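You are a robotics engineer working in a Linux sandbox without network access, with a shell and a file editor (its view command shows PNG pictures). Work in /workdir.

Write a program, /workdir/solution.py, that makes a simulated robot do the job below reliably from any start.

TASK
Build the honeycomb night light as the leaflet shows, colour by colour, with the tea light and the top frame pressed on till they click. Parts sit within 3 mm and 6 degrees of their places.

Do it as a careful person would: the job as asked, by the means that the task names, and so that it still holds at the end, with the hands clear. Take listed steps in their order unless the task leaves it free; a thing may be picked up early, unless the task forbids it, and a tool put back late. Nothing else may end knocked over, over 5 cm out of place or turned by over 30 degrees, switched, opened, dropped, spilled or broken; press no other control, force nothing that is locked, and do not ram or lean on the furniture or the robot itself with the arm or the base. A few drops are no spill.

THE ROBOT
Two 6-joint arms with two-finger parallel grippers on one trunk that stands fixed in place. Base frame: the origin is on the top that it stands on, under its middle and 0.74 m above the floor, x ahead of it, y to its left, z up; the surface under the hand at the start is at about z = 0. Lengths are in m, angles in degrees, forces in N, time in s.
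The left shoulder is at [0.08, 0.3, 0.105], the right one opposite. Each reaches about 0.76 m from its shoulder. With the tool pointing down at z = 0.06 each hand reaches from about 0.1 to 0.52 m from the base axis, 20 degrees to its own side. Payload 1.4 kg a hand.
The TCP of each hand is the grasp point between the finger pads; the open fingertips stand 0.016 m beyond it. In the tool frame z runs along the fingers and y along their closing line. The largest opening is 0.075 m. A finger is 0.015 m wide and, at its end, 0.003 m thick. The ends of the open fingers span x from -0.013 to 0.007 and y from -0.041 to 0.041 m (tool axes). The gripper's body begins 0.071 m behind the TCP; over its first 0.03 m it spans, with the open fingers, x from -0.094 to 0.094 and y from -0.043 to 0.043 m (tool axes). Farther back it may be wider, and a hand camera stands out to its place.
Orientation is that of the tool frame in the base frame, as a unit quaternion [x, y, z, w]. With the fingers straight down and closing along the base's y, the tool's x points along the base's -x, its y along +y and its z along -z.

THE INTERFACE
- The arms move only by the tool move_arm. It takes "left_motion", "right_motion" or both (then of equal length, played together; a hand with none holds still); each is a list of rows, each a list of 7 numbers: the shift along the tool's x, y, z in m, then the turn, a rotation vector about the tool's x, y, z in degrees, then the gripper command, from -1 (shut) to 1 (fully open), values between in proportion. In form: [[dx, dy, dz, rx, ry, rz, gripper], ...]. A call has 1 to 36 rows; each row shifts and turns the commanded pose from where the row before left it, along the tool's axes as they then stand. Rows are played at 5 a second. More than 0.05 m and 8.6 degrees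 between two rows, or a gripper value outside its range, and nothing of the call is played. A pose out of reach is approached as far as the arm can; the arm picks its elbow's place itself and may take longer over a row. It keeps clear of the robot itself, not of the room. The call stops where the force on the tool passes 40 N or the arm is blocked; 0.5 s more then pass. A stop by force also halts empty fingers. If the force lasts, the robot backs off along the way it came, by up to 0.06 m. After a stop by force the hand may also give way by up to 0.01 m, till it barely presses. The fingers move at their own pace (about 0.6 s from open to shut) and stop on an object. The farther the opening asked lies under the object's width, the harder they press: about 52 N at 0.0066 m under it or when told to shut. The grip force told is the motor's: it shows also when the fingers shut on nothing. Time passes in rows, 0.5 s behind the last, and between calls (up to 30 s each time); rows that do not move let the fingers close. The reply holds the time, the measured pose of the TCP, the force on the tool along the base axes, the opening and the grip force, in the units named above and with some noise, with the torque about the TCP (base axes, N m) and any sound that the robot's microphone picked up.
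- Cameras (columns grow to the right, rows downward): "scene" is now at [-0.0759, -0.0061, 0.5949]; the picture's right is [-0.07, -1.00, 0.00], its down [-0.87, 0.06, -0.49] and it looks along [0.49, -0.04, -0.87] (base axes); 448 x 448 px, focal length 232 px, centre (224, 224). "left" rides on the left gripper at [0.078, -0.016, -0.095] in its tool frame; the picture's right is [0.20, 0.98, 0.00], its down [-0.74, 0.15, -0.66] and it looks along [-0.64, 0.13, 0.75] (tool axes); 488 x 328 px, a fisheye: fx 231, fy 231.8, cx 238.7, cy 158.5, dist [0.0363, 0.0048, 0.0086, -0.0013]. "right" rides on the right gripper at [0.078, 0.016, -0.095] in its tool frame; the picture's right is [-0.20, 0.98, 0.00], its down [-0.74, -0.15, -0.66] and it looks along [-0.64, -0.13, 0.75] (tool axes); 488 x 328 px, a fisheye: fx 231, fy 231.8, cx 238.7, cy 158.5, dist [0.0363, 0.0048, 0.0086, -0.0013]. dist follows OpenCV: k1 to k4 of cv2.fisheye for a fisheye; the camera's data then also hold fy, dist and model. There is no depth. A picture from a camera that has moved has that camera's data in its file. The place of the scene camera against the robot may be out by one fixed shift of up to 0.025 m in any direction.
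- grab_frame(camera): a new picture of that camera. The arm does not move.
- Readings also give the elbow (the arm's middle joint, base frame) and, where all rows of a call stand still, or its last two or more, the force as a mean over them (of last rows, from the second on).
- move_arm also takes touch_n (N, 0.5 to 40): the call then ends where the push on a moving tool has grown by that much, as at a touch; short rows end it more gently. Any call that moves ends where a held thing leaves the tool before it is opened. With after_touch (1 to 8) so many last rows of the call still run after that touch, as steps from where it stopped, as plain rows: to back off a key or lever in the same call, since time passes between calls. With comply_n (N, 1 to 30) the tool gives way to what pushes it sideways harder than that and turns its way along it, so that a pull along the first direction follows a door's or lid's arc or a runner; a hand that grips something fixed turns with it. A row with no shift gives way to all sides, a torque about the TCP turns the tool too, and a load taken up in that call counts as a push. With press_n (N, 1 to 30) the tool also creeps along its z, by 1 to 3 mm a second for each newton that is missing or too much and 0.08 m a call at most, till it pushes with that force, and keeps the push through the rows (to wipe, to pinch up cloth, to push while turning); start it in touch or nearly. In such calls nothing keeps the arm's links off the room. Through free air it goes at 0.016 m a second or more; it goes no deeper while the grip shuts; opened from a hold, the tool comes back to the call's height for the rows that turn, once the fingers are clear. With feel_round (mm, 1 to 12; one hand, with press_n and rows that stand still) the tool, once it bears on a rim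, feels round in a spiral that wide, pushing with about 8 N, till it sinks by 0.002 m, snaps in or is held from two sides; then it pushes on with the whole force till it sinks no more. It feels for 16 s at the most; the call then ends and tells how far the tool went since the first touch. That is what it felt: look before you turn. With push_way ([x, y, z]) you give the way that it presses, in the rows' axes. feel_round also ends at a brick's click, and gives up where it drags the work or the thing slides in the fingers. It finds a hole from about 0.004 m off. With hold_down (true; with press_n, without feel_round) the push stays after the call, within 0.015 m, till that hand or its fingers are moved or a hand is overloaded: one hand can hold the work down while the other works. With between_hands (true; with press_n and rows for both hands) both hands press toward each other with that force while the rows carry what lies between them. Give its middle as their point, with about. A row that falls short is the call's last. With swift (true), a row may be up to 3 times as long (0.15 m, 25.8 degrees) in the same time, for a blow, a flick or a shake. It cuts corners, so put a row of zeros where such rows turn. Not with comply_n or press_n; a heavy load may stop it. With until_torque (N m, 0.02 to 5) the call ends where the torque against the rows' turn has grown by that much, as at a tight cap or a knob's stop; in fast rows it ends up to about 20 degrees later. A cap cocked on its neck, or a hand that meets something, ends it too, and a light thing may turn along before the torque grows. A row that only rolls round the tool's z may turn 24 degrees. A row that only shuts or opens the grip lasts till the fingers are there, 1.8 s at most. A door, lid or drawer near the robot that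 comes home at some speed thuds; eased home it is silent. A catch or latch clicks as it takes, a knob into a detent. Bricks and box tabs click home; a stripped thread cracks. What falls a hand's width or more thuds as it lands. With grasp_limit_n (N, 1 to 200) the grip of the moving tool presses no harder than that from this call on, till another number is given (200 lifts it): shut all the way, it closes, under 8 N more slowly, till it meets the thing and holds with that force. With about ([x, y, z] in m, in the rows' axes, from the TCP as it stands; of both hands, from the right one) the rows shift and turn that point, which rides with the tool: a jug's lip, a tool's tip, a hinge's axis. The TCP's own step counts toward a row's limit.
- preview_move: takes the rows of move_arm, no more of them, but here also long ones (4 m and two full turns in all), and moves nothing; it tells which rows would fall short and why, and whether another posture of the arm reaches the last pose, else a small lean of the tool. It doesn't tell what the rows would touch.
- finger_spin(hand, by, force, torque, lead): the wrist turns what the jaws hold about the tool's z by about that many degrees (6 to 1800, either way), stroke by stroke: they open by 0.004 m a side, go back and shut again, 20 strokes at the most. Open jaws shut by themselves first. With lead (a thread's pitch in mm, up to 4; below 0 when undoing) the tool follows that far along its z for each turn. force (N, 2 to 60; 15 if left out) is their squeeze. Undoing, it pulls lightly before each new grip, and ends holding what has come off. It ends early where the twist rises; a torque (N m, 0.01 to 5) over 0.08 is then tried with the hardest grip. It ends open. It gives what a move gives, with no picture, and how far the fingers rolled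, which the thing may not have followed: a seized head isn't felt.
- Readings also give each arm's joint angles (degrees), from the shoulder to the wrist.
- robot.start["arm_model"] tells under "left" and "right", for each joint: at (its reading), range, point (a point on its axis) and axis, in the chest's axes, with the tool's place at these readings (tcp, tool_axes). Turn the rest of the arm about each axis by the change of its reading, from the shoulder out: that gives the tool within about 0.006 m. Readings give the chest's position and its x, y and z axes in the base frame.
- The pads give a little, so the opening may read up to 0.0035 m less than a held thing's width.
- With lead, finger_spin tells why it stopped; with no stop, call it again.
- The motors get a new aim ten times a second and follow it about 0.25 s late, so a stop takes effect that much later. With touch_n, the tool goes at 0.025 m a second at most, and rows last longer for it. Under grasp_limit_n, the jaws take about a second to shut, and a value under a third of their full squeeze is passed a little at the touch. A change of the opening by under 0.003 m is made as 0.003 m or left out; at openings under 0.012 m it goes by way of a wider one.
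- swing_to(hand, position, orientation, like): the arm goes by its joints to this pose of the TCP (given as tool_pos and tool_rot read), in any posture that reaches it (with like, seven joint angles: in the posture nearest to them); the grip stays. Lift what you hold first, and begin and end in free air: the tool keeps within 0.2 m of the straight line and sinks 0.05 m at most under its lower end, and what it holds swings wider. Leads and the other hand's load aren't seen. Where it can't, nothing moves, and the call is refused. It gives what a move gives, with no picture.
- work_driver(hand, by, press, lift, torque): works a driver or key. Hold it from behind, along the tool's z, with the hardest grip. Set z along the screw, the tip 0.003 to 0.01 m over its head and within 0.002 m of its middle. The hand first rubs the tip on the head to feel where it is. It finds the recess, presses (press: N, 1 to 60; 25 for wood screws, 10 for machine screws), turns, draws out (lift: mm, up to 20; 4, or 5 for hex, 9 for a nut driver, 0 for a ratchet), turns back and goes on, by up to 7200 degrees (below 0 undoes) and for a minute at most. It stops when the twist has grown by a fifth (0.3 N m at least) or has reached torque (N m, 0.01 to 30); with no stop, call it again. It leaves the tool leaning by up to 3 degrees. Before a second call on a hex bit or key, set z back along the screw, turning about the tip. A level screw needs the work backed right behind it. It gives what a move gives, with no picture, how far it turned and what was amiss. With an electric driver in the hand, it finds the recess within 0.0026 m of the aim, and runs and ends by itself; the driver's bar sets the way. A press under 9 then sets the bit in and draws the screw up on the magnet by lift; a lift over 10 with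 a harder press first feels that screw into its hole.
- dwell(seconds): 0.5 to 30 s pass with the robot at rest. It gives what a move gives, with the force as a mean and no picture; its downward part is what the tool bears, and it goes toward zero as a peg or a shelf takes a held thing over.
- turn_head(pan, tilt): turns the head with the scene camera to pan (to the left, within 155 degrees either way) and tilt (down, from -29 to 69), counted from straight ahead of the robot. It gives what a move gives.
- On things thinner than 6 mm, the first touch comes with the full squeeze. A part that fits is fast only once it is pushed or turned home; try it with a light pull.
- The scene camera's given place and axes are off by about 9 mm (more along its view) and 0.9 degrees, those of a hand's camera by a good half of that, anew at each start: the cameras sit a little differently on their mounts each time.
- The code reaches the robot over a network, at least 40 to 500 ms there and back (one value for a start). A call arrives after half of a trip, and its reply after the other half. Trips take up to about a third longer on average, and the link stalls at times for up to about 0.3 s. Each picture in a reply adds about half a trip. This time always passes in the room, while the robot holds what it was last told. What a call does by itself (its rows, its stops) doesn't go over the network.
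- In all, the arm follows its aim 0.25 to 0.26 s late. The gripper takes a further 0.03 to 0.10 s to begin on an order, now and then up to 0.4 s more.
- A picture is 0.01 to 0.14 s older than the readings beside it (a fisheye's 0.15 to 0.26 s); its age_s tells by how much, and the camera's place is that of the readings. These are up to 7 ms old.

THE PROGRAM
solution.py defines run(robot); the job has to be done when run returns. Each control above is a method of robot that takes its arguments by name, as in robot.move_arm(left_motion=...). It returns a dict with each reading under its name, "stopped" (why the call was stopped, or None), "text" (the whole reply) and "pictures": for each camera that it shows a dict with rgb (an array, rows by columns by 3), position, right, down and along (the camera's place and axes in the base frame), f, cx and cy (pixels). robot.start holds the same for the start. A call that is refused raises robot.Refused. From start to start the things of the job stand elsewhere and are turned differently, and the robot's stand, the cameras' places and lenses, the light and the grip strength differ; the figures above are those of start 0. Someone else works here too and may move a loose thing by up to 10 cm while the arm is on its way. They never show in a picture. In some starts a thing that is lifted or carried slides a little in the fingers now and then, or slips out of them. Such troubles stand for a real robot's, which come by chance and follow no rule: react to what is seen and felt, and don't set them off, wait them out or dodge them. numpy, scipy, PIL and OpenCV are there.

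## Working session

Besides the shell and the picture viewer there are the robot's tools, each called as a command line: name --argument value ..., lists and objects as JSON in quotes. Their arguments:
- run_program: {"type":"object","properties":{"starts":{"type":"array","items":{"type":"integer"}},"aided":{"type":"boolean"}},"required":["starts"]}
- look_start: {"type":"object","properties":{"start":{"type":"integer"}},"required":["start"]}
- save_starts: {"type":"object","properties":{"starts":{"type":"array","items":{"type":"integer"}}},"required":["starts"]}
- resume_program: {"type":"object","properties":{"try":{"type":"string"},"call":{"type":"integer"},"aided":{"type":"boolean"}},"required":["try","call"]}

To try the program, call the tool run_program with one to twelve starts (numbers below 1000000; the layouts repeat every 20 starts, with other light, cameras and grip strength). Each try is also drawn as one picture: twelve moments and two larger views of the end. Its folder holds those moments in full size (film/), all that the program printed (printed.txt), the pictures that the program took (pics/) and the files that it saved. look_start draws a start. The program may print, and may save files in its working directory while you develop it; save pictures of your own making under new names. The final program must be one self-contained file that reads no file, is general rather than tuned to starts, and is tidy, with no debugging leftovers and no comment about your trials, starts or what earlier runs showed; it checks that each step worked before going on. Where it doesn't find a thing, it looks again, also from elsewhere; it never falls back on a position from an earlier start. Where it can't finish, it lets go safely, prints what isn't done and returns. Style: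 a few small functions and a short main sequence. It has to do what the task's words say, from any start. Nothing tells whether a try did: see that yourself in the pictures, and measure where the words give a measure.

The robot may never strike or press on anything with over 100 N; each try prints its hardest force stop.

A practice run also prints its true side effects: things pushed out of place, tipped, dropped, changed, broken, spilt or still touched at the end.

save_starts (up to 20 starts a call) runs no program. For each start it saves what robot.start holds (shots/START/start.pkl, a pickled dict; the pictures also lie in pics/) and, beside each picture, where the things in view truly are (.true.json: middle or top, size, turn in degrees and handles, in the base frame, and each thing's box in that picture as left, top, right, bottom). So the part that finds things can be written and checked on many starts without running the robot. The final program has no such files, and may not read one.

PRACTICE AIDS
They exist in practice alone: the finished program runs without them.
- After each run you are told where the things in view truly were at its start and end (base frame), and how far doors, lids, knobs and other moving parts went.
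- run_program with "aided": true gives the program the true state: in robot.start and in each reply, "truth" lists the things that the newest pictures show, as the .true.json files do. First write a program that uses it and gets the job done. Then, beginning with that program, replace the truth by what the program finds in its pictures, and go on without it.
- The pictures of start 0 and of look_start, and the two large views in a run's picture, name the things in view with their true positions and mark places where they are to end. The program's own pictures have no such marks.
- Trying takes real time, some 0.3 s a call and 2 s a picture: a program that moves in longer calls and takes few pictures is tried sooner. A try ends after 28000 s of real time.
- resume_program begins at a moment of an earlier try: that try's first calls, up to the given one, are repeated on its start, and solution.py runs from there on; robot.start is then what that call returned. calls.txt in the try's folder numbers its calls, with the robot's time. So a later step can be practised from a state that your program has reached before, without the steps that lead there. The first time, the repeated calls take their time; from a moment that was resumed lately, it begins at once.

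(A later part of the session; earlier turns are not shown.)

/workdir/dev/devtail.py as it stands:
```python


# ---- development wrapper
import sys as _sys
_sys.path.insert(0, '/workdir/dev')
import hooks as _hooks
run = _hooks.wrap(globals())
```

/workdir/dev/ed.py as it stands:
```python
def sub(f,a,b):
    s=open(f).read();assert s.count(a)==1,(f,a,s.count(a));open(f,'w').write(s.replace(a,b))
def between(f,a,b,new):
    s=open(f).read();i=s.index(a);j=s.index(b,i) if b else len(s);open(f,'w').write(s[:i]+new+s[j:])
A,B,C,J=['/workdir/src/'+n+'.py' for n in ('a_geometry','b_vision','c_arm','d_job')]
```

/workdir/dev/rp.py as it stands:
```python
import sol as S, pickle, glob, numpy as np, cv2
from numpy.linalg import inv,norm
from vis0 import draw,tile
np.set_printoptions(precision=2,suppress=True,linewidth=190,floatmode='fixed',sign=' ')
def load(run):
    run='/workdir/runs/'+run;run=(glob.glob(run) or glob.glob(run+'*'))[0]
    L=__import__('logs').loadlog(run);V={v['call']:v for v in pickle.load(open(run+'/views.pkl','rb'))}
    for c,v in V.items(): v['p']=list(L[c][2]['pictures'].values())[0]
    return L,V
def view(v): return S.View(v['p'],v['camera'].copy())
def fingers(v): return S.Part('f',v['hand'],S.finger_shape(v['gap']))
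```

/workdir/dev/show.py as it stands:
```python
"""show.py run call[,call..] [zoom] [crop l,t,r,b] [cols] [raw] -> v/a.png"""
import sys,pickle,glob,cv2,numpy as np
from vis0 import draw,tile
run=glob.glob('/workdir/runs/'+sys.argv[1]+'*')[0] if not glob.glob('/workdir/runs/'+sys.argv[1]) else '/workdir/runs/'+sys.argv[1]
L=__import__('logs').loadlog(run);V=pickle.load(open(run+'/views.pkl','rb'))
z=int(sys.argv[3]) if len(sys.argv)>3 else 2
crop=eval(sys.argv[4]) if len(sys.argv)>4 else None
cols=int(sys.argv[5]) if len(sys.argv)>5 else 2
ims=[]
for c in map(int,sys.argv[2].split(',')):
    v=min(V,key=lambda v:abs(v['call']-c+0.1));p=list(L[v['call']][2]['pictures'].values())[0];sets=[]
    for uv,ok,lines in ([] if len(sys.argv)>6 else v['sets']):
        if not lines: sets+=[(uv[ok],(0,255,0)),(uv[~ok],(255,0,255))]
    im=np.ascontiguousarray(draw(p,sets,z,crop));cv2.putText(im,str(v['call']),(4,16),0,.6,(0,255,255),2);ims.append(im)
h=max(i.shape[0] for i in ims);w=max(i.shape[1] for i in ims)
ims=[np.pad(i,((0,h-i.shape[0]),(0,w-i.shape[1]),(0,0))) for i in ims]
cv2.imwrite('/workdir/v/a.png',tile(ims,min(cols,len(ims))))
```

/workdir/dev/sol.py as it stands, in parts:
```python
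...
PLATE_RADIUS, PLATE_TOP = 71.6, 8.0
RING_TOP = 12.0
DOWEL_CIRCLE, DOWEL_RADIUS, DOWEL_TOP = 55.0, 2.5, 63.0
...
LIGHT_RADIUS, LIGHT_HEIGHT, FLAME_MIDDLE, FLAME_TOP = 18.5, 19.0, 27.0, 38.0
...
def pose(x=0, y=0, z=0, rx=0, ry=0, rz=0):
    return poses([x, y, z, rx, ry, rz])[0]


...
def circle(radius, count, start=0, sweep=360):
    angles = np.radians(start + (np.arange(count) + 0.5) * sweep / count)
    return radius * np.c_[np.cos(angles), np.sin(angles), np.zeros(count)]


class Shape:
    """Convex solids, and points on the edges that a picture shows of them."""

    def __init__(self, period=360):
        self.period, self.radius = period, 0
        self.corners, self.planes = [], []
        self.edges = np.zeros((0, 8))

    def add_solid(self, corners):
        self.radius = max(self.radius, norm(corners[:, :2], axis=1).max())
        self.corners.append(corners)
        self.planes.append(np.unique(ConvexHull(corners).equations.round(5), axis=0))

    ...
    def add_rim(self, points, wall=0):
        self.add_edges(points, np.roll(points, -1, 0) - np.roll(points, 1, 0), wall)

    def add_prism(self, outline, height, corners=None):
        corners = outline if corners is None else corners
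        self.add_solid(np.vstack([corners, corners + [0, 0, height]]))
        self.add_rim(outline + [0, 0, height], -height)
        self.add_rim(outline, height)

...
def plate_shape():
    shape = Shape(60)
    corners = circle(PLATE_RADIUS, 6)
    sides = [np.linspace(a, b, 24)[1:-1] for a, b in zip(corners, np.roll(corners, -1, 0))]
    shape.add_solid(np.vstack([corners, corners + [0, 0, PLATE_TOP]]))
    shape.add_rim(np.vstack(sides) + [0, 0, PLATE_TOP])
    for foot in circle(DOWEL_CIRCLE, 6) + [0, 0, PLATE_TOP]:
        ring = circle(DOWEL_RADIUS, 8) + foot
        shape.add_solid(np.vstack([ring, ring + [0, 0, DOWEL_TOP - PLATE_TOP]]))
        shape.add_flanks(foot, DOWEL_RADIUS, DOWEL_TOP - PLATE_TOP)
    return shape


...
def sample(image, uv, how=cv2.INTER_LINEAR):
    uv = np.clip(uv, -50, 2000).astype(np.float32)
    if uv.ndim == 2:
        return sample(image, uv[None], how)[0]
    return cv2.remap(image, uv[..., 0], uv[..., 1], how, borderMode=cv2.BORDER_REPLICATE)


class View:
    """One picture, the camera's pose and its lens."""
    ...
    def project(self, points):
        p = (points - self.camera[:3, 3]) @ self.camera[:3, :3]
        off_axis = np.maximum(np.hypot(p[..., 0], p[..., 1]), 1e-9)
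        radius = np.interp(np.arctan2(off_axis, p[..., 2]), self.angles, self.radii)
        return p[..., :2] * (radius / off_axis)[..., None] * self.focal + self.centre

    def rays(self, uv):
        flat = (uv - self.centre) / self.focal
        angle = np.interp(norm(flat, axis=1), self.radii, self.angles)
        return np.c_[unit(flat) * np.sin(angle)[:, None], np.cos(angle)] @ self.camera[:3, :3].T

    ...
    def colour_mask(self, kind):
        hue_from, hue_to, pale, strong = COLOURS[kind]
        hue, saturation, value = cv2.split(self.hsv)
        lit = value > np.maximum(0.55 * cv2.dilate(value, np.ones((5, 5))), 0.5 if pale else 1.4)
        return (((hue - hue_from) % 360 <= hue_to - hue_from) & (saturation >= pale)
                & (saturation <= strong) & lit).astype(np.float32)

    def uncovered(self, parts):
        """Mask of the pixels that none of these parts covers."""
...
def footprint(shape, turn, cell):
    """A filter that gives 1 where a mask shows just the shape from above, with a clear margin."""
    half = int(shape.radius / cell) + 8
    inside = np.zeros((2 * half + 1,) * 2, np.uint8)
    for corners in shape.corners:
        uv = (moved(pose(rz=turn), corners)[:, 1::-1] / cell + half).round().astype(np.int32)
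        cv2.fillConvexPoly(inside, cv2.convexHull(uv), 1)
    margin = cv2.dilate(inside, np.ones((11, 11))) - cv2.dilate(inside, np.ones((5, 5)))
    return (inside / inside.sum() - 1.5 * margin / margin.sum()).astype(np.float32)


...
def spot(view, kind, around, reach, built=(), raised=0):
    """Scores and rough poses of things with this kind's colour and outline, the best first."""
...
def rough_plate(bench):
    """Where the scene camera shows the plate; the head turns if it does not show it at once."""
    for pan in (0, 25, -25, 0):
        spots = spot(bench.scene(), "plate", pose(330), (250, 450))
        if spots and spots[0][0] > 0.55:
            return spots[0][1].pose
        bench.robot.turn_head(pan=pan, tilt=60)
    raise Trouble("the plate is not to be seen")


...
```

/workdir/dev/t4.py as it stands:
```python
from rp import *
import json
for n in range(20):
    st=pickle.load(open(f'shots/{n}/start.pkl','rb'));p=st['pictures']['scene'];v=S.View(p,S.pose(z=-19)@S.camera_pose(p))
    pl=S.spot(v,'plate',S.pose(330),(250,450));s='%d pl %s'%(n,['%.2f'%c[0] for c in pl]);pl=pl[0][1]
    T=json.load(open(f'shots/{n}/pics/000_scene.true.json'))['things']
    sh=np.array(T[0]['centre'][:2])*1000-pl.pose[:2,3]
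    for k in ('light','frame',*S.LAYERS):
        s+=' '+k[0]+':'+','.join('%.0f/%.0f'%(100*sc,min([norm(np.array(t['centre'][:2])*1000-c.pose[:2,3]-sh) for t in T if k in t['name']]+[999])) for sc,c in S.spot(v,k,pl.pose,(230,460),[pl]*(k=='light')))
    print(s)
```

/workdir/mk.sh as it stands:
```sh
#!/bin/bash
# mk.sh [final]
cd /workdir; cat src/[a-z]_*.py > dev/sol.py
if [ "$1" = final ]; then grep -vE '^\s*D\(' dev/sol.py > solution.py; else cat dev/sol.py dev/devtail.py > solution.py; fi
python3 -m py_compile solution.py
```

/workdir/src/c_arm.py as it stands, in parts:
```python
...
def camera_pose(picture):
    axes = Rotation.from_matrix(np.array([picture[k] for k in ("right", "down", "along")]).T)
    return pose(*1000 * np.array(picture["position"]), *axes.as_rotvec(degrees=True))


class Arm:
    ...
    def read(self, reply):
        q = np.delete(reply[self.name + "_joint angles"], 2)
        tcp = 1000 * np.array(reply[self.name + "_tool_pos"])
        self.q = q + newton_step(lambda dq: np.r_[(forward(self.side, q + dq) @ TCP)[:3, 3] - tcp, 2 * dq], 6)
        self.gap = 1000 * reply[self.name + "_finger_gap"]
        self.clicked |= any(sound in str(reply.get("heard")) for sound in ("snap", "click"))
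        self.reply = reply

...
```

```bash
cd /workdir; grep -E "SLIP|TROUBLE|TEXT| press |rough" runs/023_*/dbg.txt | grep -v snap | cut -c6-200; python3 dev/moves.py 023_start68 | grep -i plate | head; cat > dev/stats.py <<'E'
import sys,glob,re,numpy as np
for f in sorted(glob.glob(f'/workdir/runs/{sys.argv[1]}/dbg.txt')):
    t=open(f).read();parts=t.split(' plan ')[1:]
    print(f.split('/')[-2],'hovers',''.join(str(min(9,p.count(' hover '))) for p in parts),'dips',''.join(str(p.count(' dipped ')) for p in parts),
      'lift min %.1f'%min(float(x) for x in re.findall(r'lifted \[.* (\S+)\]',t)),'seated min',min(re.findall(r'seated (\S+)',t)),'plate min',min(re.findall(r'  plate (\S+)',t)),'track min',min(max(x) for x in re.findall(r'track (\S+) (\S+)',t)),'unsure',t.count('False jump'))
E
python3 dev/stats.py "02[23]_*"
```

```text
023_start68/dbg.txt:#34 rough [362.00 -54.00   0.00   0.00   0.00   6.00] [362.00 -54.00   0.00   0.00   0.00   6.00]
023_start68/dbg.txt:#72    press True 20 [-0.2, 0.6, 17.2] [-0.87  0.16 -4.04] [np.float64(4.809278787057224)]
023_start68/dbg.txt:#460    press True 16 [-1.2, 0.8, 13.8] [-0.31  1.01 -2.97] [np.float64(3.180849674037688), np.float64(4.700706115743529)]
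023_start79/dbg.txt:#34 rough [358.00 -58.00   0.00   0.00   0.00   0.00] [358.00 -58.00   0.00   0.00   0.00   0.00]
023_start79/dbg.txt:#74    press True 24 [-2.5, 2.5, 18.1] [-0.65 -1.26 -6.86] [np.float64(2.512411671604948)]
023_start79/dbg.txt:#460    press True 16 [-2.4, -1.7, 11.4] [ 0.41 -0.08 -3.12] [np.float64(3.112493992191439), np.float64(4.533790883087008)]
023_start82/dbg.txt:#34 rough [ 314.00 -180.00    0.00    0.00    0.00    0.00] [ 314.00 -180.00    0.00    0.00    0.00    0.00]
023_start82/dbg.txt:#75    press True 24 [1.0, 0.0, 17.8] [ 0.11  0.50 -2.93] [np.float64(4.300910270697631)]
023_start82/dbg.txt:#450    press True 16 [-1.1, 2.9, 15.4] [-0.35  0.59 -4.29] [np.float64(2.6933670606935323), np.float64(3.571788232533997)]
023_start83/dbg.txt:#34 rough [366.00 -16.00   0.00   0.00   0.00  -6.00] [366.00 -16.00   0.00   0.00   0.00  -6.00]
023_start83/dbg.txt:#81    press True 20 [3.5, -2.3, 19.0] [-0.72  0.84 -3.99] [np.float64(4.63828477998085)]
023_start83/dbg.txt:#475    press True 16 [0.2, 1.3, 11.9] [-0.76  0.76 -2.62] [np.float64(3.8106826136727605), np.float64(4.819176862736647)]
023_start84/dbg.txt:#34 rough [358.00 -84.00   0.00   0.00   0.00  -6.00] [358.00 -84.00   0.00   0.00   0.00  -6.00]
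023_start84/dbg.txt:#73    press True 20 [-1.4, 1.6, 16.4] [-0.83  1.65 -3.42] [np.float64(4.3906565493948015)]
023_start84/dbg.txt:#471    press True 16 [0.5, 1.5, 16.1] [ 0.77  1.22 -2.83] [np.float64(3.2014554079237527), np.float64(3.3863553672773463)]
023_start99/dbg.txt:#34 rough [376.00 -48.00   0.00   0.00   0.00  -6.00] [332.00 -18.00   0.00   0.00   0.00  -6.00]
023_start99/dbg.txt:#59 rough [332.00 -18.00   0.00   0.00   0.00  -6.00] [332.00 -18.00   0.00   0.00   0.00  -6.00]
023_start99/dbg.txt:#97    press True 24 [-1.1, 2.9, 17.8] [-0.90 -1.03 -5.81] [np.float64(3.788304643351747)]
023_start99/dbg.txt:#531    press True 16 [-2.2, -1.1, 10.3] [ 0.37 -0.43 -2.64] [np.float64(3.3489271502190974), np.float64(4.190375169987256)]
022_start60 hovers 22231222233132 dips 11111111111111 lift min 12.5 seated min 0.69 plate min 0.64 track min 0.62 unsure 0
022_start61 hovers 11232222221232 dips 11111111111111 lift min 11.8 seated min 0.67 plate min 0.64 track min 0.77 unsure 0
022_start64 hovers 22223232322222 dips 11111111111111 lift min 9.2 seated min 0.64 plate min 0.63 track min 0.69 unsure 0
022_start65 hovers 22222221122222 dips 11111111111111 lift min 12.0 seated min 0.71 plate min 0.63 track min 0.78 unsure 0
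022_start67 hovers 12232221211321 dips 11111111111111 lift min 12.0 seated min 0.69 plate min 0.59 track min 0.65 unsure 0
022_start68 hovers 112223222322 dips 111111111111 lift min 12.0 seated min 0.69 plate min 0.20 track min 0.61 unsure 6
022_start69 hovers 22222122112212 dips 11111111111111 lift min 12.2 seated min 0.72 plate min 0.58 track min 0.72 unsure 0
022_start72 hovers 22222122112222 dips 11111111111111 lift min 12.8 seated min 0.67 plate min 0.64 track min 0.80 unsure 0
022_start74 hovers 22232222313112 dips 11111111111111 lift min 12.0 seated min 0.73 plate min 0.67 track min 0.72 unsure 0
022_start77 hovers 22241212221122 dips 11111111111111 lift min 11.3 seated min 0.73 plate min 0.62 track min 0.66 unsure 0
022_start78 hovers 12231222212223 dips 11111111111111 lift min 12.7 seated min 0.65 plate min 0.58 track min 0.67 unsure 0
022_start79 hovers 2 dips 1 lift min 13.0 seated min 0.76 plate min 0.08 track min 0.82 unsure 1
023_start68 hovers 22222222221212 dips 11111111111111 lift min 11.7 seated min 0.72 plate min 0.56 track min 0.71 unsure 0
023_start79 hovers 22222122222212 dips 11111111111111 lift min 11.9 seated min 0.66 plate min 0.65 track min 0.58 unsure 0
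023_start82 hovers 32222222212222 dips 21111111111111 lift min 12.0 seated min 0.69 plate min 0.64 track min 0.76 unsure 0
023_start83 hovers 22321222222212 dips 11111111111111 lift min 11.6 seated min 0.63 plate min 0.63 track min 0.72 unsure 0
023_start84 hovers 21123221122212 dips 11111111111111 lift min 12.5 seated min 0.74 plate min 0.64 track min 0.73 unsure 0
023_start99 hovers 22412422232123 dips 11111111111111 lift min 11.5 seated min 0.66 plate min 0.56 track min 0.47 unsure 0
```

```bash
cd /workdir && python3 dev/moves.py 023_start99 | grep -i plate | head -5; grep -nE "track 0\.[0-5]. 0\.[0-5]" runs/023_*/dbg.txt | cut -c1-140; grep -B3 -A14 "dipped" runs/023_start82/dbg.txt | head -34 | grep -v plate | cut -c1-120
```

```text
10 18.5 dowelled hexagon plate [362 -51  51 -90   0] -> [319 -22  51 -92   0]  [[-0.6, 1.1, -1.4]]
127 238.2 dowelled hexagon plate [318 -21  51 -91   0] -> [359 -49  51 -90   0]  [[1.8, -5.5, 3.1]]
runs/023_start79/dbg.txt:165:#207     track 0.58 0.53 [-2.84 -1.52  7.58  2.23 -3.98 -1.18]
runs/023_start99/dbg.txt:109:#163     track 0.47 0.52 [ 0.77  0.37 -0.83  0.10 -0.73  0.41]
runs/023_start99/dbg.txt:110:#163     track 0.47 0.42 [-0.54 -0.41  8.03  0.55 -9.33  1.38]
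#49   hover 0.1 [ 0.06  1.92  6.00  1.58 -0.14  0.07]
#51     track 0.61 0.77 [ 1.67  2.20 -1.66  1.01 -0.91 -2.14]
#51   dipped [ 2.38  2.75 -4.41  0.59 -0.98 -2.10]
#54     track 0.44 0.84 [-1.61 -2.45  1.97 -1.09  0.63 -1.30]
#54   hover 3.2 [-2.57  0.51  8.29  0.89  0.58 -1.54]
#56     steer 2 [-0.05 -0.00 -0.00]
#57     track 0.89 0.89 [-0.04 -0.05  0.04 -0.05  0.01 -0.00]
#57   hover 0.1 [-0.01  2.47  8.59  1.31 -0.18 -1.70]
#59     track 0.64 0.81 [ 1.34  1.92 -1.44  0.92 -0.60 -1.92]
#59   dipped [ 1.88  2.00 -3.80 -0.29 -0.73 -3.65]
#62   seated 0.76 [-0.01  0.03  0.98 -0.49  0.38  0.02] [-2.12  0.21 -0.05]
#66     steer 1 [-0.09  0.25  0.00]
#75 TEXT 141.2 ['heard: snap']
#75    press True 24 [1.0, 0.0, 17.8] [ 0.11  0.50 -2.93] [np.float64(4.300910270697631)]
#78   seated 0.84 [ 0.02 -0.00 -0.40 -0.26  0.23 -0.01] [-2.25  0.20 -0.01]
#81 scene blue [(0.99, [-82.0, 168.0]), (0.98, [30.0, 272.0]), (0.93, [32.0, -136.0])]
#81 costs [[3.0, 2.0, 2.0], [12.0, 10.0, 10.0], [3.0, 0.0, 1.0]] 2 1
#83 measure blue [  31.93 -135.02    7.00   -0.00    0.00    0.03] [(49, 100), (23, 69)]
#83 plan right lean 7 31.0 heading 0 30
#85     track 1.00 1.00 [ 0.49 -0.23 -0.78 -0.49 -0.23  0.01]
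#87     track 0.97 0.93 [ 0.08 -0.19 -0.18 -1.13  0.20 -0.05]
#87     steer 0 [ 0.27 -0.15  0.01]
--
#103   hover 0.6 [ 0.58  0.61  6.44  0.34 -1.41 -0.11]
#105     track 0.91 0.86 [-0.81  0.15  1.17 -1.28  0.77 -0.04]
#105   dipped [-0.19  0.16 -6.49 -0.05  1.60 -0.14]
```

```bash
cd /workdir && sed -n 100,120p runs/023_start99/dbg.txt | cut -c1-120; python3 dev/show.py 023_start99 160,163,167 3 "(120,40,380,240)" 3; cp v/a.png v/b.png; python3 dev/show.py 023_start82 49,51,59 3 "(120,40,380,240)" 3; python3 -c "
import cv2,numpy as np;cv2.imwrite('v/a.png',np.vstack([cv2.imread('v/b.png'),cv2.imread('v/a.png')]))"
```

```text
#151   hover 0.8 [ 0.19 -0.92  3.93 -0.81 -0.49 -0.07]
#156     steer 5 [ 0.42 -0.01 -0.06]
#157     track 0.97 0.93 [ 0.48  0.11 -0.52  0.43 -0.48 -0.14]
#157     plate 0.86 [-42.21 -27.65   0.69]
#157   hover 0.8 [ 0.82 -0.19  4.39 -0.66 -0.72 -0.03]
#160     steer 3 [ 0.45 -0.13 -0.02]
#161     track 0.95 0.95 [ 0.17  0.07 -0.09  0.75 -0.30 -0.12]
#161     plate 0.88 [-42.22 -27.71   0.74]
#161   hover 0.7 [ 0.54 -0.58  4.72 -0.70 -0.65 -0.08]
#163     track 0.47 0.52 [ 0.77  0.37 -0.83  0.10 -0.73  0.41]
#163     track 0.47 0.42 [-0.54 -0.41  8.03  0.55 -9.33  1.38]
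#163     plate 0.86 [-42.25 -27.71   0.70]
#163   dipped [  0.33   0.19 -10.30   1.39  -0.10  -0.06]
#167     plate 0.89 [-41.71 -28.35   0.96]
#167   seated 0.86 [ 0.02 -0.07  0.31  1.11  0.48  0.01] [-3.65  1.39  0.96]
#170 scene blue [(0.95, [20.0, -162.0])]
#170 costs [[8.0]] 0 0
#172 measure blue [  11.94 -155.01    7.00   -0.00    0.00    0.01] [(54, 100), (18, 61)]
#172 plan right lean 13 31.0 heading 0 90
#174     track 0.99 1.00 [ 0.16 -0.08 -0.19 -0.28  0.04  0.00]
#176     track 0.97 0.99 [ 0.04 -0.05 -0.11 -0.17  0.22 -0.03]
```

View /workdir/v/a.png

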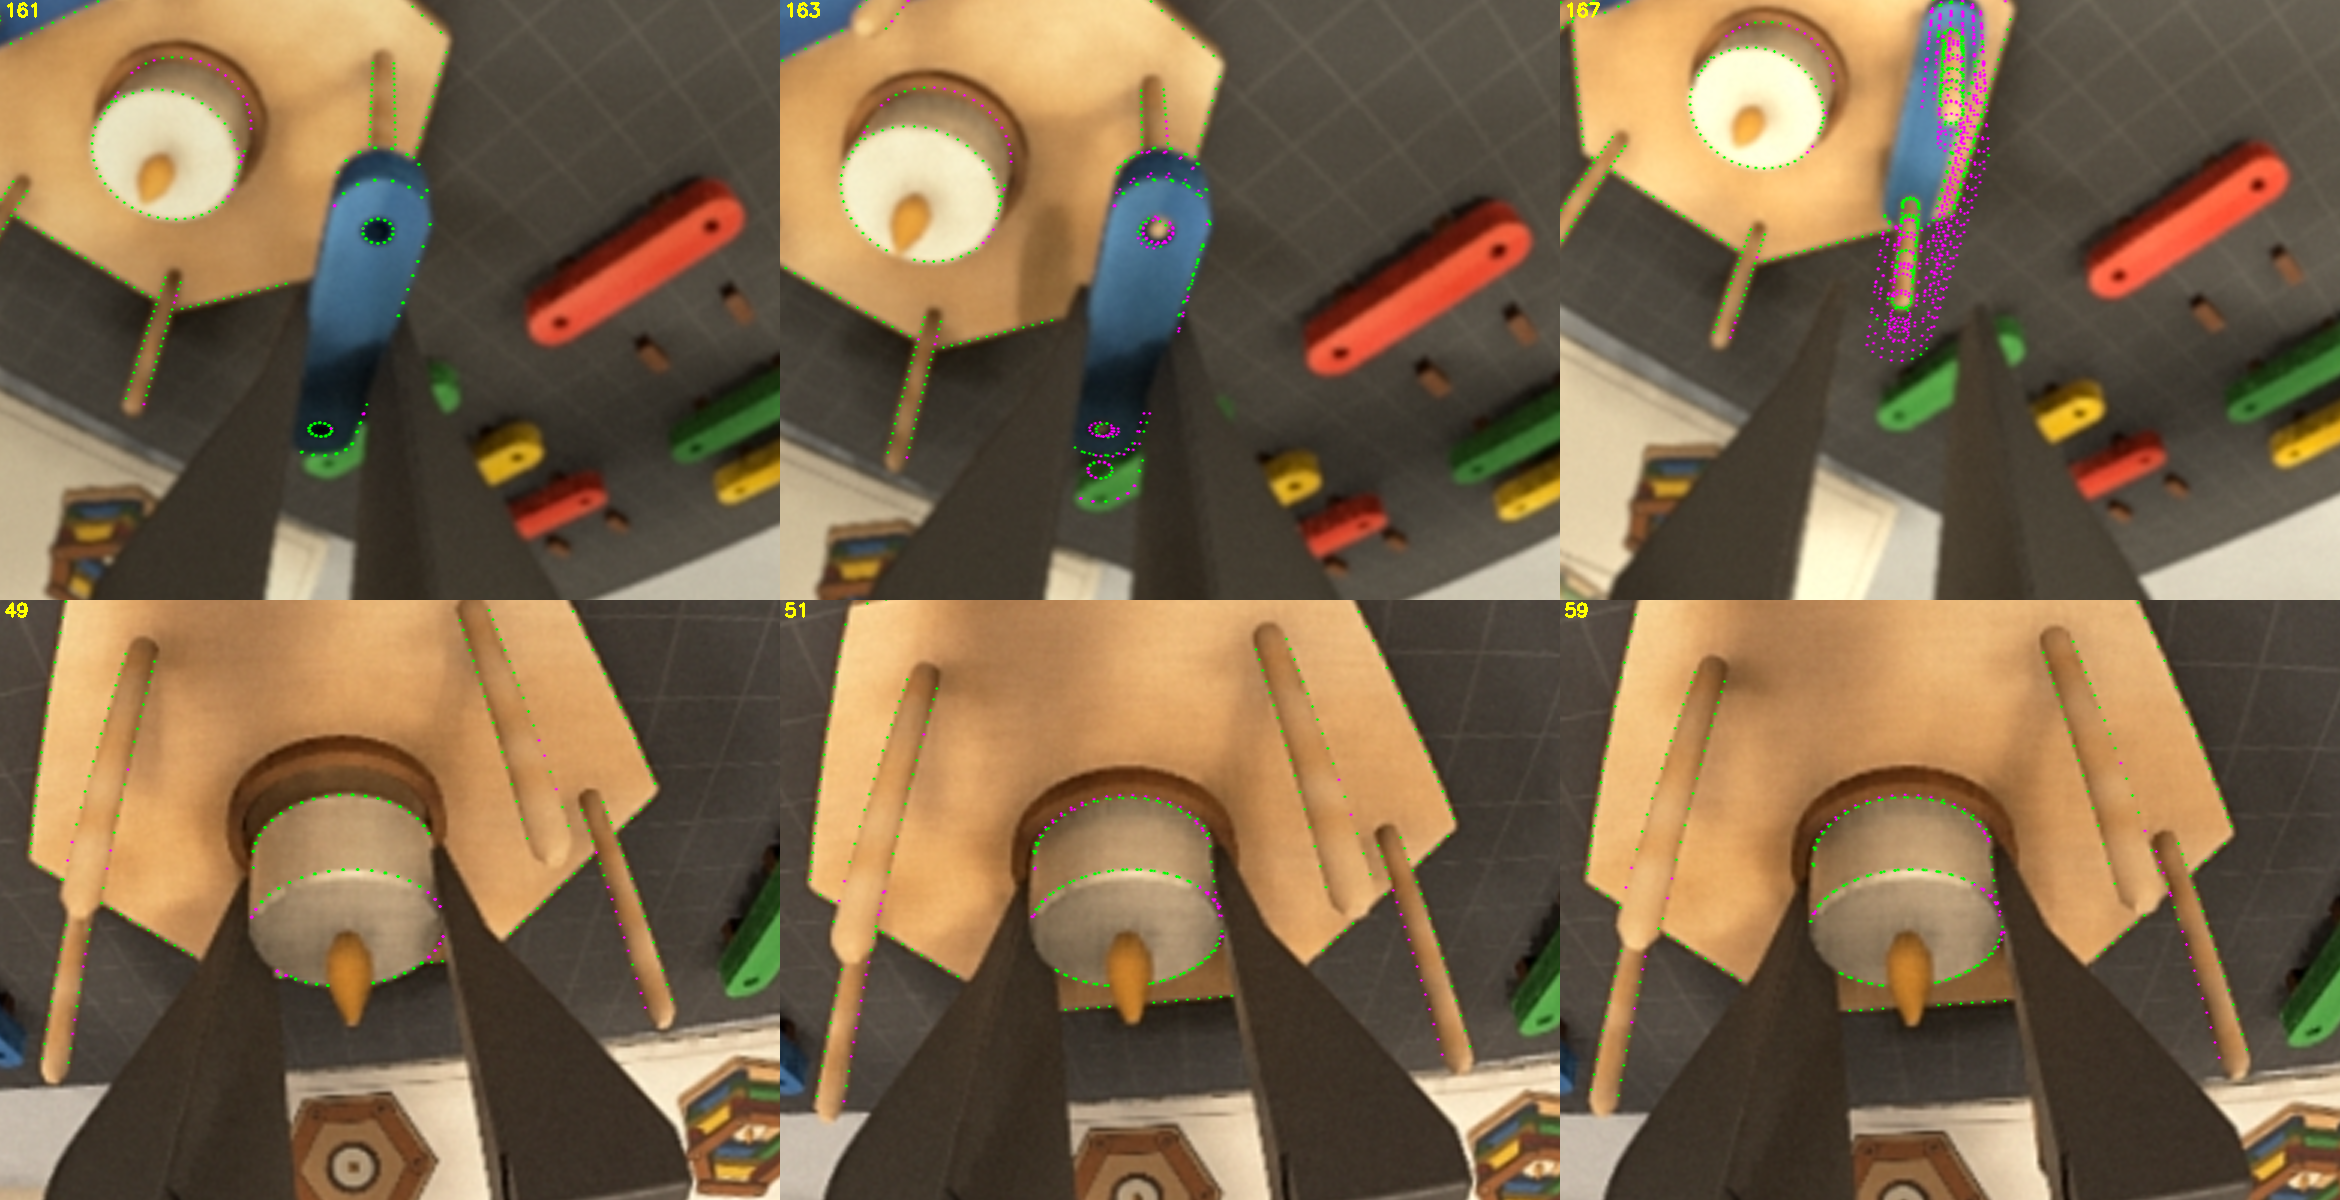

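```bash
cd /workdir && PYTHONPATH=dev:$PYTHONPATH python3 - <<'E'
from ed import *
sub(A,'''    shape.add_solid(np.vstack([corners, corners + [0, 0, PLATE_TOP]]))
    shape.add_rim(np.vstack(sides) + [0, 0, PLATE_TOP])
    for foot in circle(DOWEL_CIRCLE, 6) + [0, 0, PLATE_TOP]:
        ring = circle(DOWEL_RADIUS, 8) + foot
        shape.add_solid(np.vstack([ring, ring + [0, 0, DOWEL_TOP - PLATE_TOP]]))
''','''    shape.add_solid(prism(corners, PLATE_TOP))
    shape.add_solid(prism(circle(LIGHT_RADIUS + 2, 16), RING_TOP))
    shape.add_rim(np.vstack(sides) + [0, 0, PLATE_TOP])
    for foot in circle(DOWEL_CIRCLE, 6) + [0, 0, PLATE_TOP]:
        shape.add_solid(prism(circle(DOWEL_RADIUS, 8) + foot, DOWEL_TOP - PLATE_TOP))
''')
sub(A,'''class Shape:''','''def prism(outline, height):
    return np.vstack([outline, outline + [0, 0, height]])


class Shape:''')
sub(A,'''        corners = outline if corners is None else corners
        self.add_solid(np.vstack([corners, corners + [0, 0, height]]))
''','''        self.add_solid(prism(outline if corners is None else corners, height))
''')
E
./mk.sh; sed -i 's/for n in range(20):/for n in range(200,220):/' dev/t4.py; python3 dev/t4.py; grep -h " tips " runs/02*/dbg.txt runs/015*/dbg.txt | awk '{print $1, $NF}' | awk '{printf "%s:%.1f ",$1,$2}' | tr ' ' '\n' | sort | uniq -c | sort -k2 | awk '{printf "%s(%s) ",$2,$1}'
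```

```text
200 pl ['0.65', '0.34', '0.25'] l:129/27 f:82/17 b:97/14,96/10,93/24 g:97/12,97/18,95/12 y:95/15,93/11,92/20,27/58,26/59 r:96/12,95/10,92/19,26/62
201 pl ['0.84', '0.39', '0.34', '0.26'] l:114/3 f:90/3 b:98/0,98/2,96/1 g:97/1,97/2,97/3 y:97/1,92/4,87/3,36/244 r:99/1,99/0,98/2
202 pl ['0.77'] l: f: b:100/9,99/14,94/9 g:100/11,98/8,91/7 y:99/8,97/11,96/13 r:100/7,96/14,92/6
203 pl ['0.78', '0.34', '0.31'] l:41/7 f:84/4 b:96/4,93/9,91/2 g:95/5,95/5,94/4 y:97/6,96/6,88/4 r:95/5,94/5,88/6
204 pl ['0.82', '0.29', '0.26'] l:28/9 f:85/5 b:96/6,96/1,95/4 g:97/5,96/7,96/3 y:96/8,92/4,92/9 r:96/4,95/2,95/6
205 pl ['0.82', '0.29'] l:60/7 f:86/8 b:97/4,95/4,94/7 g:97/5,96/3,96/5 y:96/3,96/5,96/8 r:97/2,97/5,91/7,26/56
206 pl ['0.84', '0.33'] l:131/13 f:90/4 b:98/7,97/4,96/12 g:98/6,98/7,98/5 y:97/9,97/4,95/8 r:98/3,98/5,96/10
207 pl ['0.83', '0.40', '0.32', '0.25'] l:59/13 f:89/9 b:96/5,96/5,91/13 g:95/8,95/5,95/7 y:96/11,95/9,93/7 r:97/6,95/4,86/9,25/58
208 pl ['0.84', '0.33', '0.29', '0.26'] l:69/2 f:89/3 b:96/2,96/3,93/2 g:97/2,97/1,97/3 y:96/2,93/4,93/2 r:98/3,97/1,95/1
209 pl ['0.56', '0.31', '0.26'] l:45/15 f:84/14 b:97/7,95/8,92/11 g:98/8,95/5,93/9 y:92/6,90/11,88/12 r:94/6,91/6,88/8
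210 pl ['0.88'] l:104/6 f:86/8 b:96/4,96/4,94/3 g:97/4,95/3,95/4 y:96/6,95/4,93/4 r:98/2,96/2,95/3
211 pl ['0.85', '0.34'] l:82/1 f:94/2 b:98/2,97/1,97/2 g:97/2,97/1,96/3 y:97/3,94/2,94/5,28/207 r:98/1,98/2,97/2
212 pl ['0.86', '0.27', '0.26'] l:114/7 f:89/7 b:98/3,97/3,95/3 g:98/4,97/1,96/2 y:98/3,97/5,94/3,39/217 r:98/3,98/1,96/4,25/53
213 pl ['0.64', '0.30', '0.28'] l:38/5 f:83/9 b:96/4,93/5,92/5 g:97/6,94/4,93/1 y:93/6,91/7,86/7 r:95/5,94/4,86/5
214 pl ['0.84', '0.34', '0.31'] l:103/5 f:92/4 b:98/3,96/3,96/4 g:98/4,98/4,98/0 y:97/3,96/4,93/8,27/205 r:99/4,99/2,98/3
215 pl ['0.75', '0.38', '0.31', '0.29', '0.28'] l:69/13 f:90/11 b:98/7,97/6,94/12 g:98/7,97/9,96/6 y:97/8,96/10,94/8,26/58 r:98/6,97/6,92/9
216 pl ['0.82', '0.38', '0.28', '0.25'] l:82/8 f:88/7 b:98/4,98/4,96/7 g:98/4,98/4,98/3 y:93/1,93/5,88/1,29/200,25/52 r:98/3,97/4,95/6
217 pl ['0.75', '0.30'] l:47/6 f:88/4 b:97/5,96/3,96/3 g:97/5,97/4,97/3 y:95/4,95/5,92/4,25/48 r:98/3,97/4,92/5
218 pl ['0.71', '0.32', '0.28'] l:110/21,29/266 f:86/10 b:97/11,97/6,95/18 g:98/13,97/8,95/9 y:97/10,96/15,94/8 r:98/7,97/7,88/16,26/44
219 pl ['0.73', '0.35'] l:39/7 f:86/6 b:96/6,93/5,92/5 g:95/5,94/5,94/4 y:95/7,94/3,90/5,25/46 r:94/3,93/3,90/5
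#21:0.0(2) #21:0.1(2) #21:0.2(10) #21:0.3(3) #21:0.4(4) #21:0.5(2) #21:0.6(3) #21:0.7(2) #21:0.8(1) #21:1.0(3) #21:1.1(1) #21:1.5(1) #7:0.0(6) #7:0.1(5) #7:0.2(6) #7:0.3(4) #7:0.4(4) #7:0.5(6) #7:0.6(1) #7:0.7(4) #7:0.8(1) #7:0.9(2) #7:1.4(1) #9:0.0(1) #9:0.3(1) #9:0.4(1) #9:0.5(1) #9:0.8(1) #9:1.0(1) 
```

```bash
cd /workdir && cat > dev/t23.py <<'E'
from rp import *
import sys
ims=[]
for n in map(int,sys.argv[1:]):
    st=pickle.load(open(f'shots/{n}/start.pkl','rb'));p=st['pictures']['scene'];v=S.View(p,S.pose(z=-19)@S.camera_pose(p))
    pl=S.spot(v,'plate',S.pose(330),(250,450))[0][1];u=v.project(pl.pose[:3,3]).astype(int)
    sl=np.s_[u[1]-50:u[1]+50,u[0]-60:u[0]+60]
    print(n,'plate hsv',np.percentile(v.hsv[u[1]-15:u[1]+15,u[0]-15:u[0]+15].reshape(-1,3),[10,50,90],axis=0).T.ravel())
    ims.append(np.vstack([p['rgb'][sl],np.dstack([v.colour_mask('plate')[sl]*255]*3).astype(np.uint8)]))
cv2.imwrite('v/a.png',cv2.resize(np.hstack(ims)[...,::-1],None,fx=3,fy=3,interpolation=cv2.INTER_NEAREST))
E
python3 dev/t23.py 209 213 200 218 210
```

```text
209 plate hsv [ 31.67  36.23  39.06   0.19   0.30   0.38   1.19   2.84   3.03]
213 plate hsv [ 32.31  39.65  50.63   0.12   0.28   0.37   1.16   2.85   3.02]
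200 plate hsv [ 32.00  35.09  37.59   0.22   0.33   0.40   1.65   2.91   3.05]
218 plate hsv [ 34.37  37.44  41.05   0.20   0.31   0.39   2.34   3.07   3.15]
210 plate hsv [ 30.93  32.78  35.22   0.23   0.35   0.42   1.55   2.85   3.07]
```

View /workdir/v/a.png

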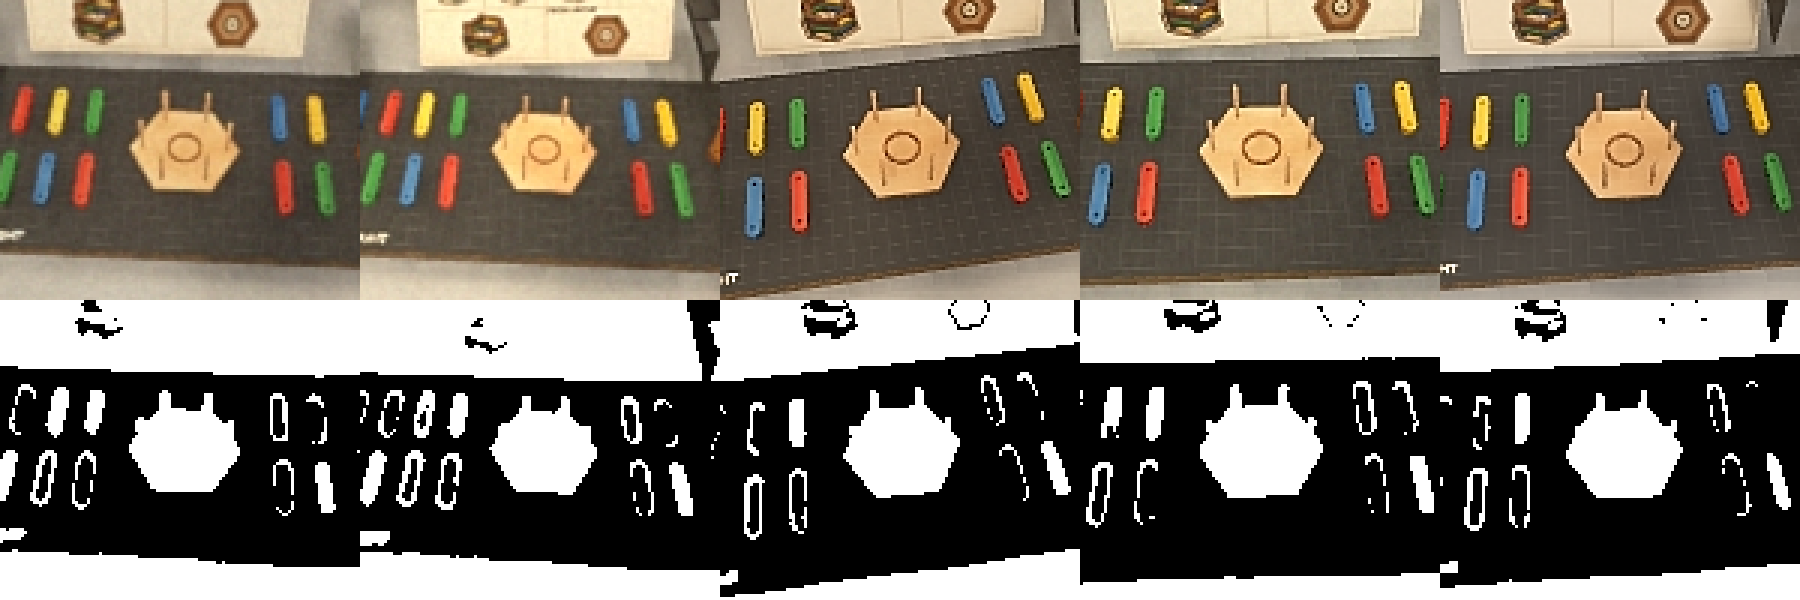

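```bash
cd /workdir && PYTHONPATH=dev:$PYTHONPATH python3 - <<'E'
from ed import *
sub(B,'''    half = int(shape.radius / cell) + 8
''','''    gap = max(2, round(shape.radius / cell / 9))
    half = int(shape.radius / cell) + gap + 6
''')
sub(B,'''    margin = cv2.dilate(inside, np.ones((11, 11))) - cv2.dilate(inside, np.ones((5, 5)))
''','''    margin = cv2.dilate(inside, None, iterations=gap + 3) - cv2.dilate(inside, None, iterations=gap)
''')
sub(J,'if spots and spots[0][0] > 0.55:\n            return spots[0][1].pose','if spots and spots[0][0] > 0.45:\n            return spots[0][1].pose')
E
./mk.sh; cat > dev/t24.py <<'E'
"""plate spotting, with the plate pasted near the board's edge"""
from rp import *
import json
for n in [*range(200,220),*range(20)]:
    st=pickle.load(open(f'shots/{n}/start.pkl','rb'));p=dict(st['pictures']['scene']);cam=S.pose(z=-19)@S.camera_pose(p);v=S.View(p,cam)
    sp=S.spot(v,'plate',S.pose(330),(250,450));pl=sp[0][1];s='%d %s'%(n,[int(100*c[0]) for c in sp[:2]])
    s+=' f%s'%[int(100*c[0]) for c in S.spot(v,'frame',pl.pose,(230,460))[:2]]
    vv,uu=np.mgrid[:448,:448];r=v.rays(np.c_[uu.ravel(),vv.ravel()]);W=cam[:3,3]+r*((8-cam[2,3])/np.minimum(r[:,2:],-.01))
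    m=cv2.dilate(1-v.uncovered([pl]),None,iterations=3);rgb=p['rgb'];bg=np.median(rgb[(cv2.dilate(m,None,iterations=2)-m)>0],0)
    bright=(m*(v.hsv[...,2]>1.25)).astype(np.float32)
    for sh in ((88,30,0),(-88,-30,0)):
        uv=v.project(W-sh).reshape(448,448,2);a=S.sample(bright,uv)[...,None];im=np.where(m[...,None]>0,bg,rgb)*(1-a)+a*S.sample(rgb,uv)
        q=S.spot(S.View(dict(p,rgb=im),cam),'plate',S.pose(330),(250,450))
        s+=' %s/%.0f'%([int(100*c[0]) for c in q[:2]],norm(q[0][1].pose[:3,3]-pl.pose[:3,3]-sh))
    print(s,end=' ;' if n%2==0 else '\n')
E
python3 dev/t24.py
```

```text
200 [88, 33] f[91] [66, 33]/4 [88, 33]/2 ;201 [89, 38] f[91] [55, 39]/6 [84, 38]/2
202 [88, 26] f[] [63, 27]/8 [75, 27]/3 ;203 [88, 39] f[95] [57, 41]/10 [85, 41]/2
204 [89, 30] f[89] [54, 30]/4 [89, 30]/2 ;205 [87, 39] f[90] [58, 40]/6 [86, 40]/2
206 [89, 34] f[92] [60, 34]/3 [89, 34]/2 ;207 [88, 39] f[95] [63, 38]/4 [89, 39]/4
208 [88, 43] f[93] [54, 44]/11 [84, 44]/3 ;209 [79, 32] f[96] [53, 32]/7 [83, 32]/2
210 [91, 25] f[86] [56, 25]/7 [69, 25]/8 ;211 [93, 32] f[95] [59, 33]/10 [87, 33]/2
212 [91, 28] f[89] [59, 29]/4 [69, 28]/8 ;213 [87, 31] f[93] [50, 32]/6 [83, 31]/2
214 [92, 35] f[92] [60, 35]/4 [91, 37]/2 ;215 [88, 37] f[96] [58, 38]/6 [78, 38]/4
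216 [89, 38] f[93] [54, 41]/6 [86, 41]/4 ;217 [87, 31] f[93] [53, 31]/8 [85, 31]/2
218 [87, 30] f[93] [61, 30]/6 [87, 30]/2 ;219 [87, 42] f[96] [59, 42]/4 [88, 42]/4
0 [88, 28] f[91] [59, 28]/8 [86, 27]/2 ;1 [90, 42] f[93] [60, 42]/6 [87, 41]/2
2 [90, 29] f[] [61, 27]/6 [77, 28]/6 ;3 [85, 43] f[96] [54, 44]/9 [79, 44]/3
4 [88, 30] f[86] [60, 30]/6 [87, 30]/0 ;5 [90, 30] f[92] [61, 30]/3 [89, 30]/0
6 [89, 30] f[95] [57, 32]/8 [89, 35]/2 ;7 [89, 33] f[93] [58, 33]/6 [88, 33]/2
8 [88, 40] f[96] [54, 41]/9 [84, 41]/3 ;9 [92, 28] f[90] [59, 29]/4 [88, 29]/2
10 [92] f[93] [66]/6 [92]/3 ;11 [90, 41] f[97] [64, 41]/6 [89, 41]/2
12 [90, 30] f[97] [59, 30]/7 [82, 30]/3 ;13 [91, 47] f[95] [70, 48]/7 [92, 49]/2
14 [88, 26] f[91] [61, 26]/4 [88, 26]/0 ;15 [89, 43] f[94] [54, 43]/8 [86, 43]/2
16 [87, 38] f[96] [54, 39]/6 [84, 39]/2 ;17 [88, 36] f[96] [54, 36]/6 [86, 37]/0
18 [88, 31] f[92] [52, 31]/6 [86, 30]/2 ;19 [90, 42] f[95] [60, 41]/8 [91, 41]/0
```

```bash
cd /workdir && ./mk.sh final && cp -r src src_v5 && cp solution.py dev/final_v5.py && grep -n "D(" solution.py; wc solution.py
```

```text
445:    disc = cv2.filter2D(sample(view.colour_mask("light"), above(LIGHT_HEIGHT)), -1, ring / ring.sum())
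460:    scores = np.array([cv2.filter2D(mask, -1, footprint(shape, turn, cell),
 1313  7549 60739 solution.py
```

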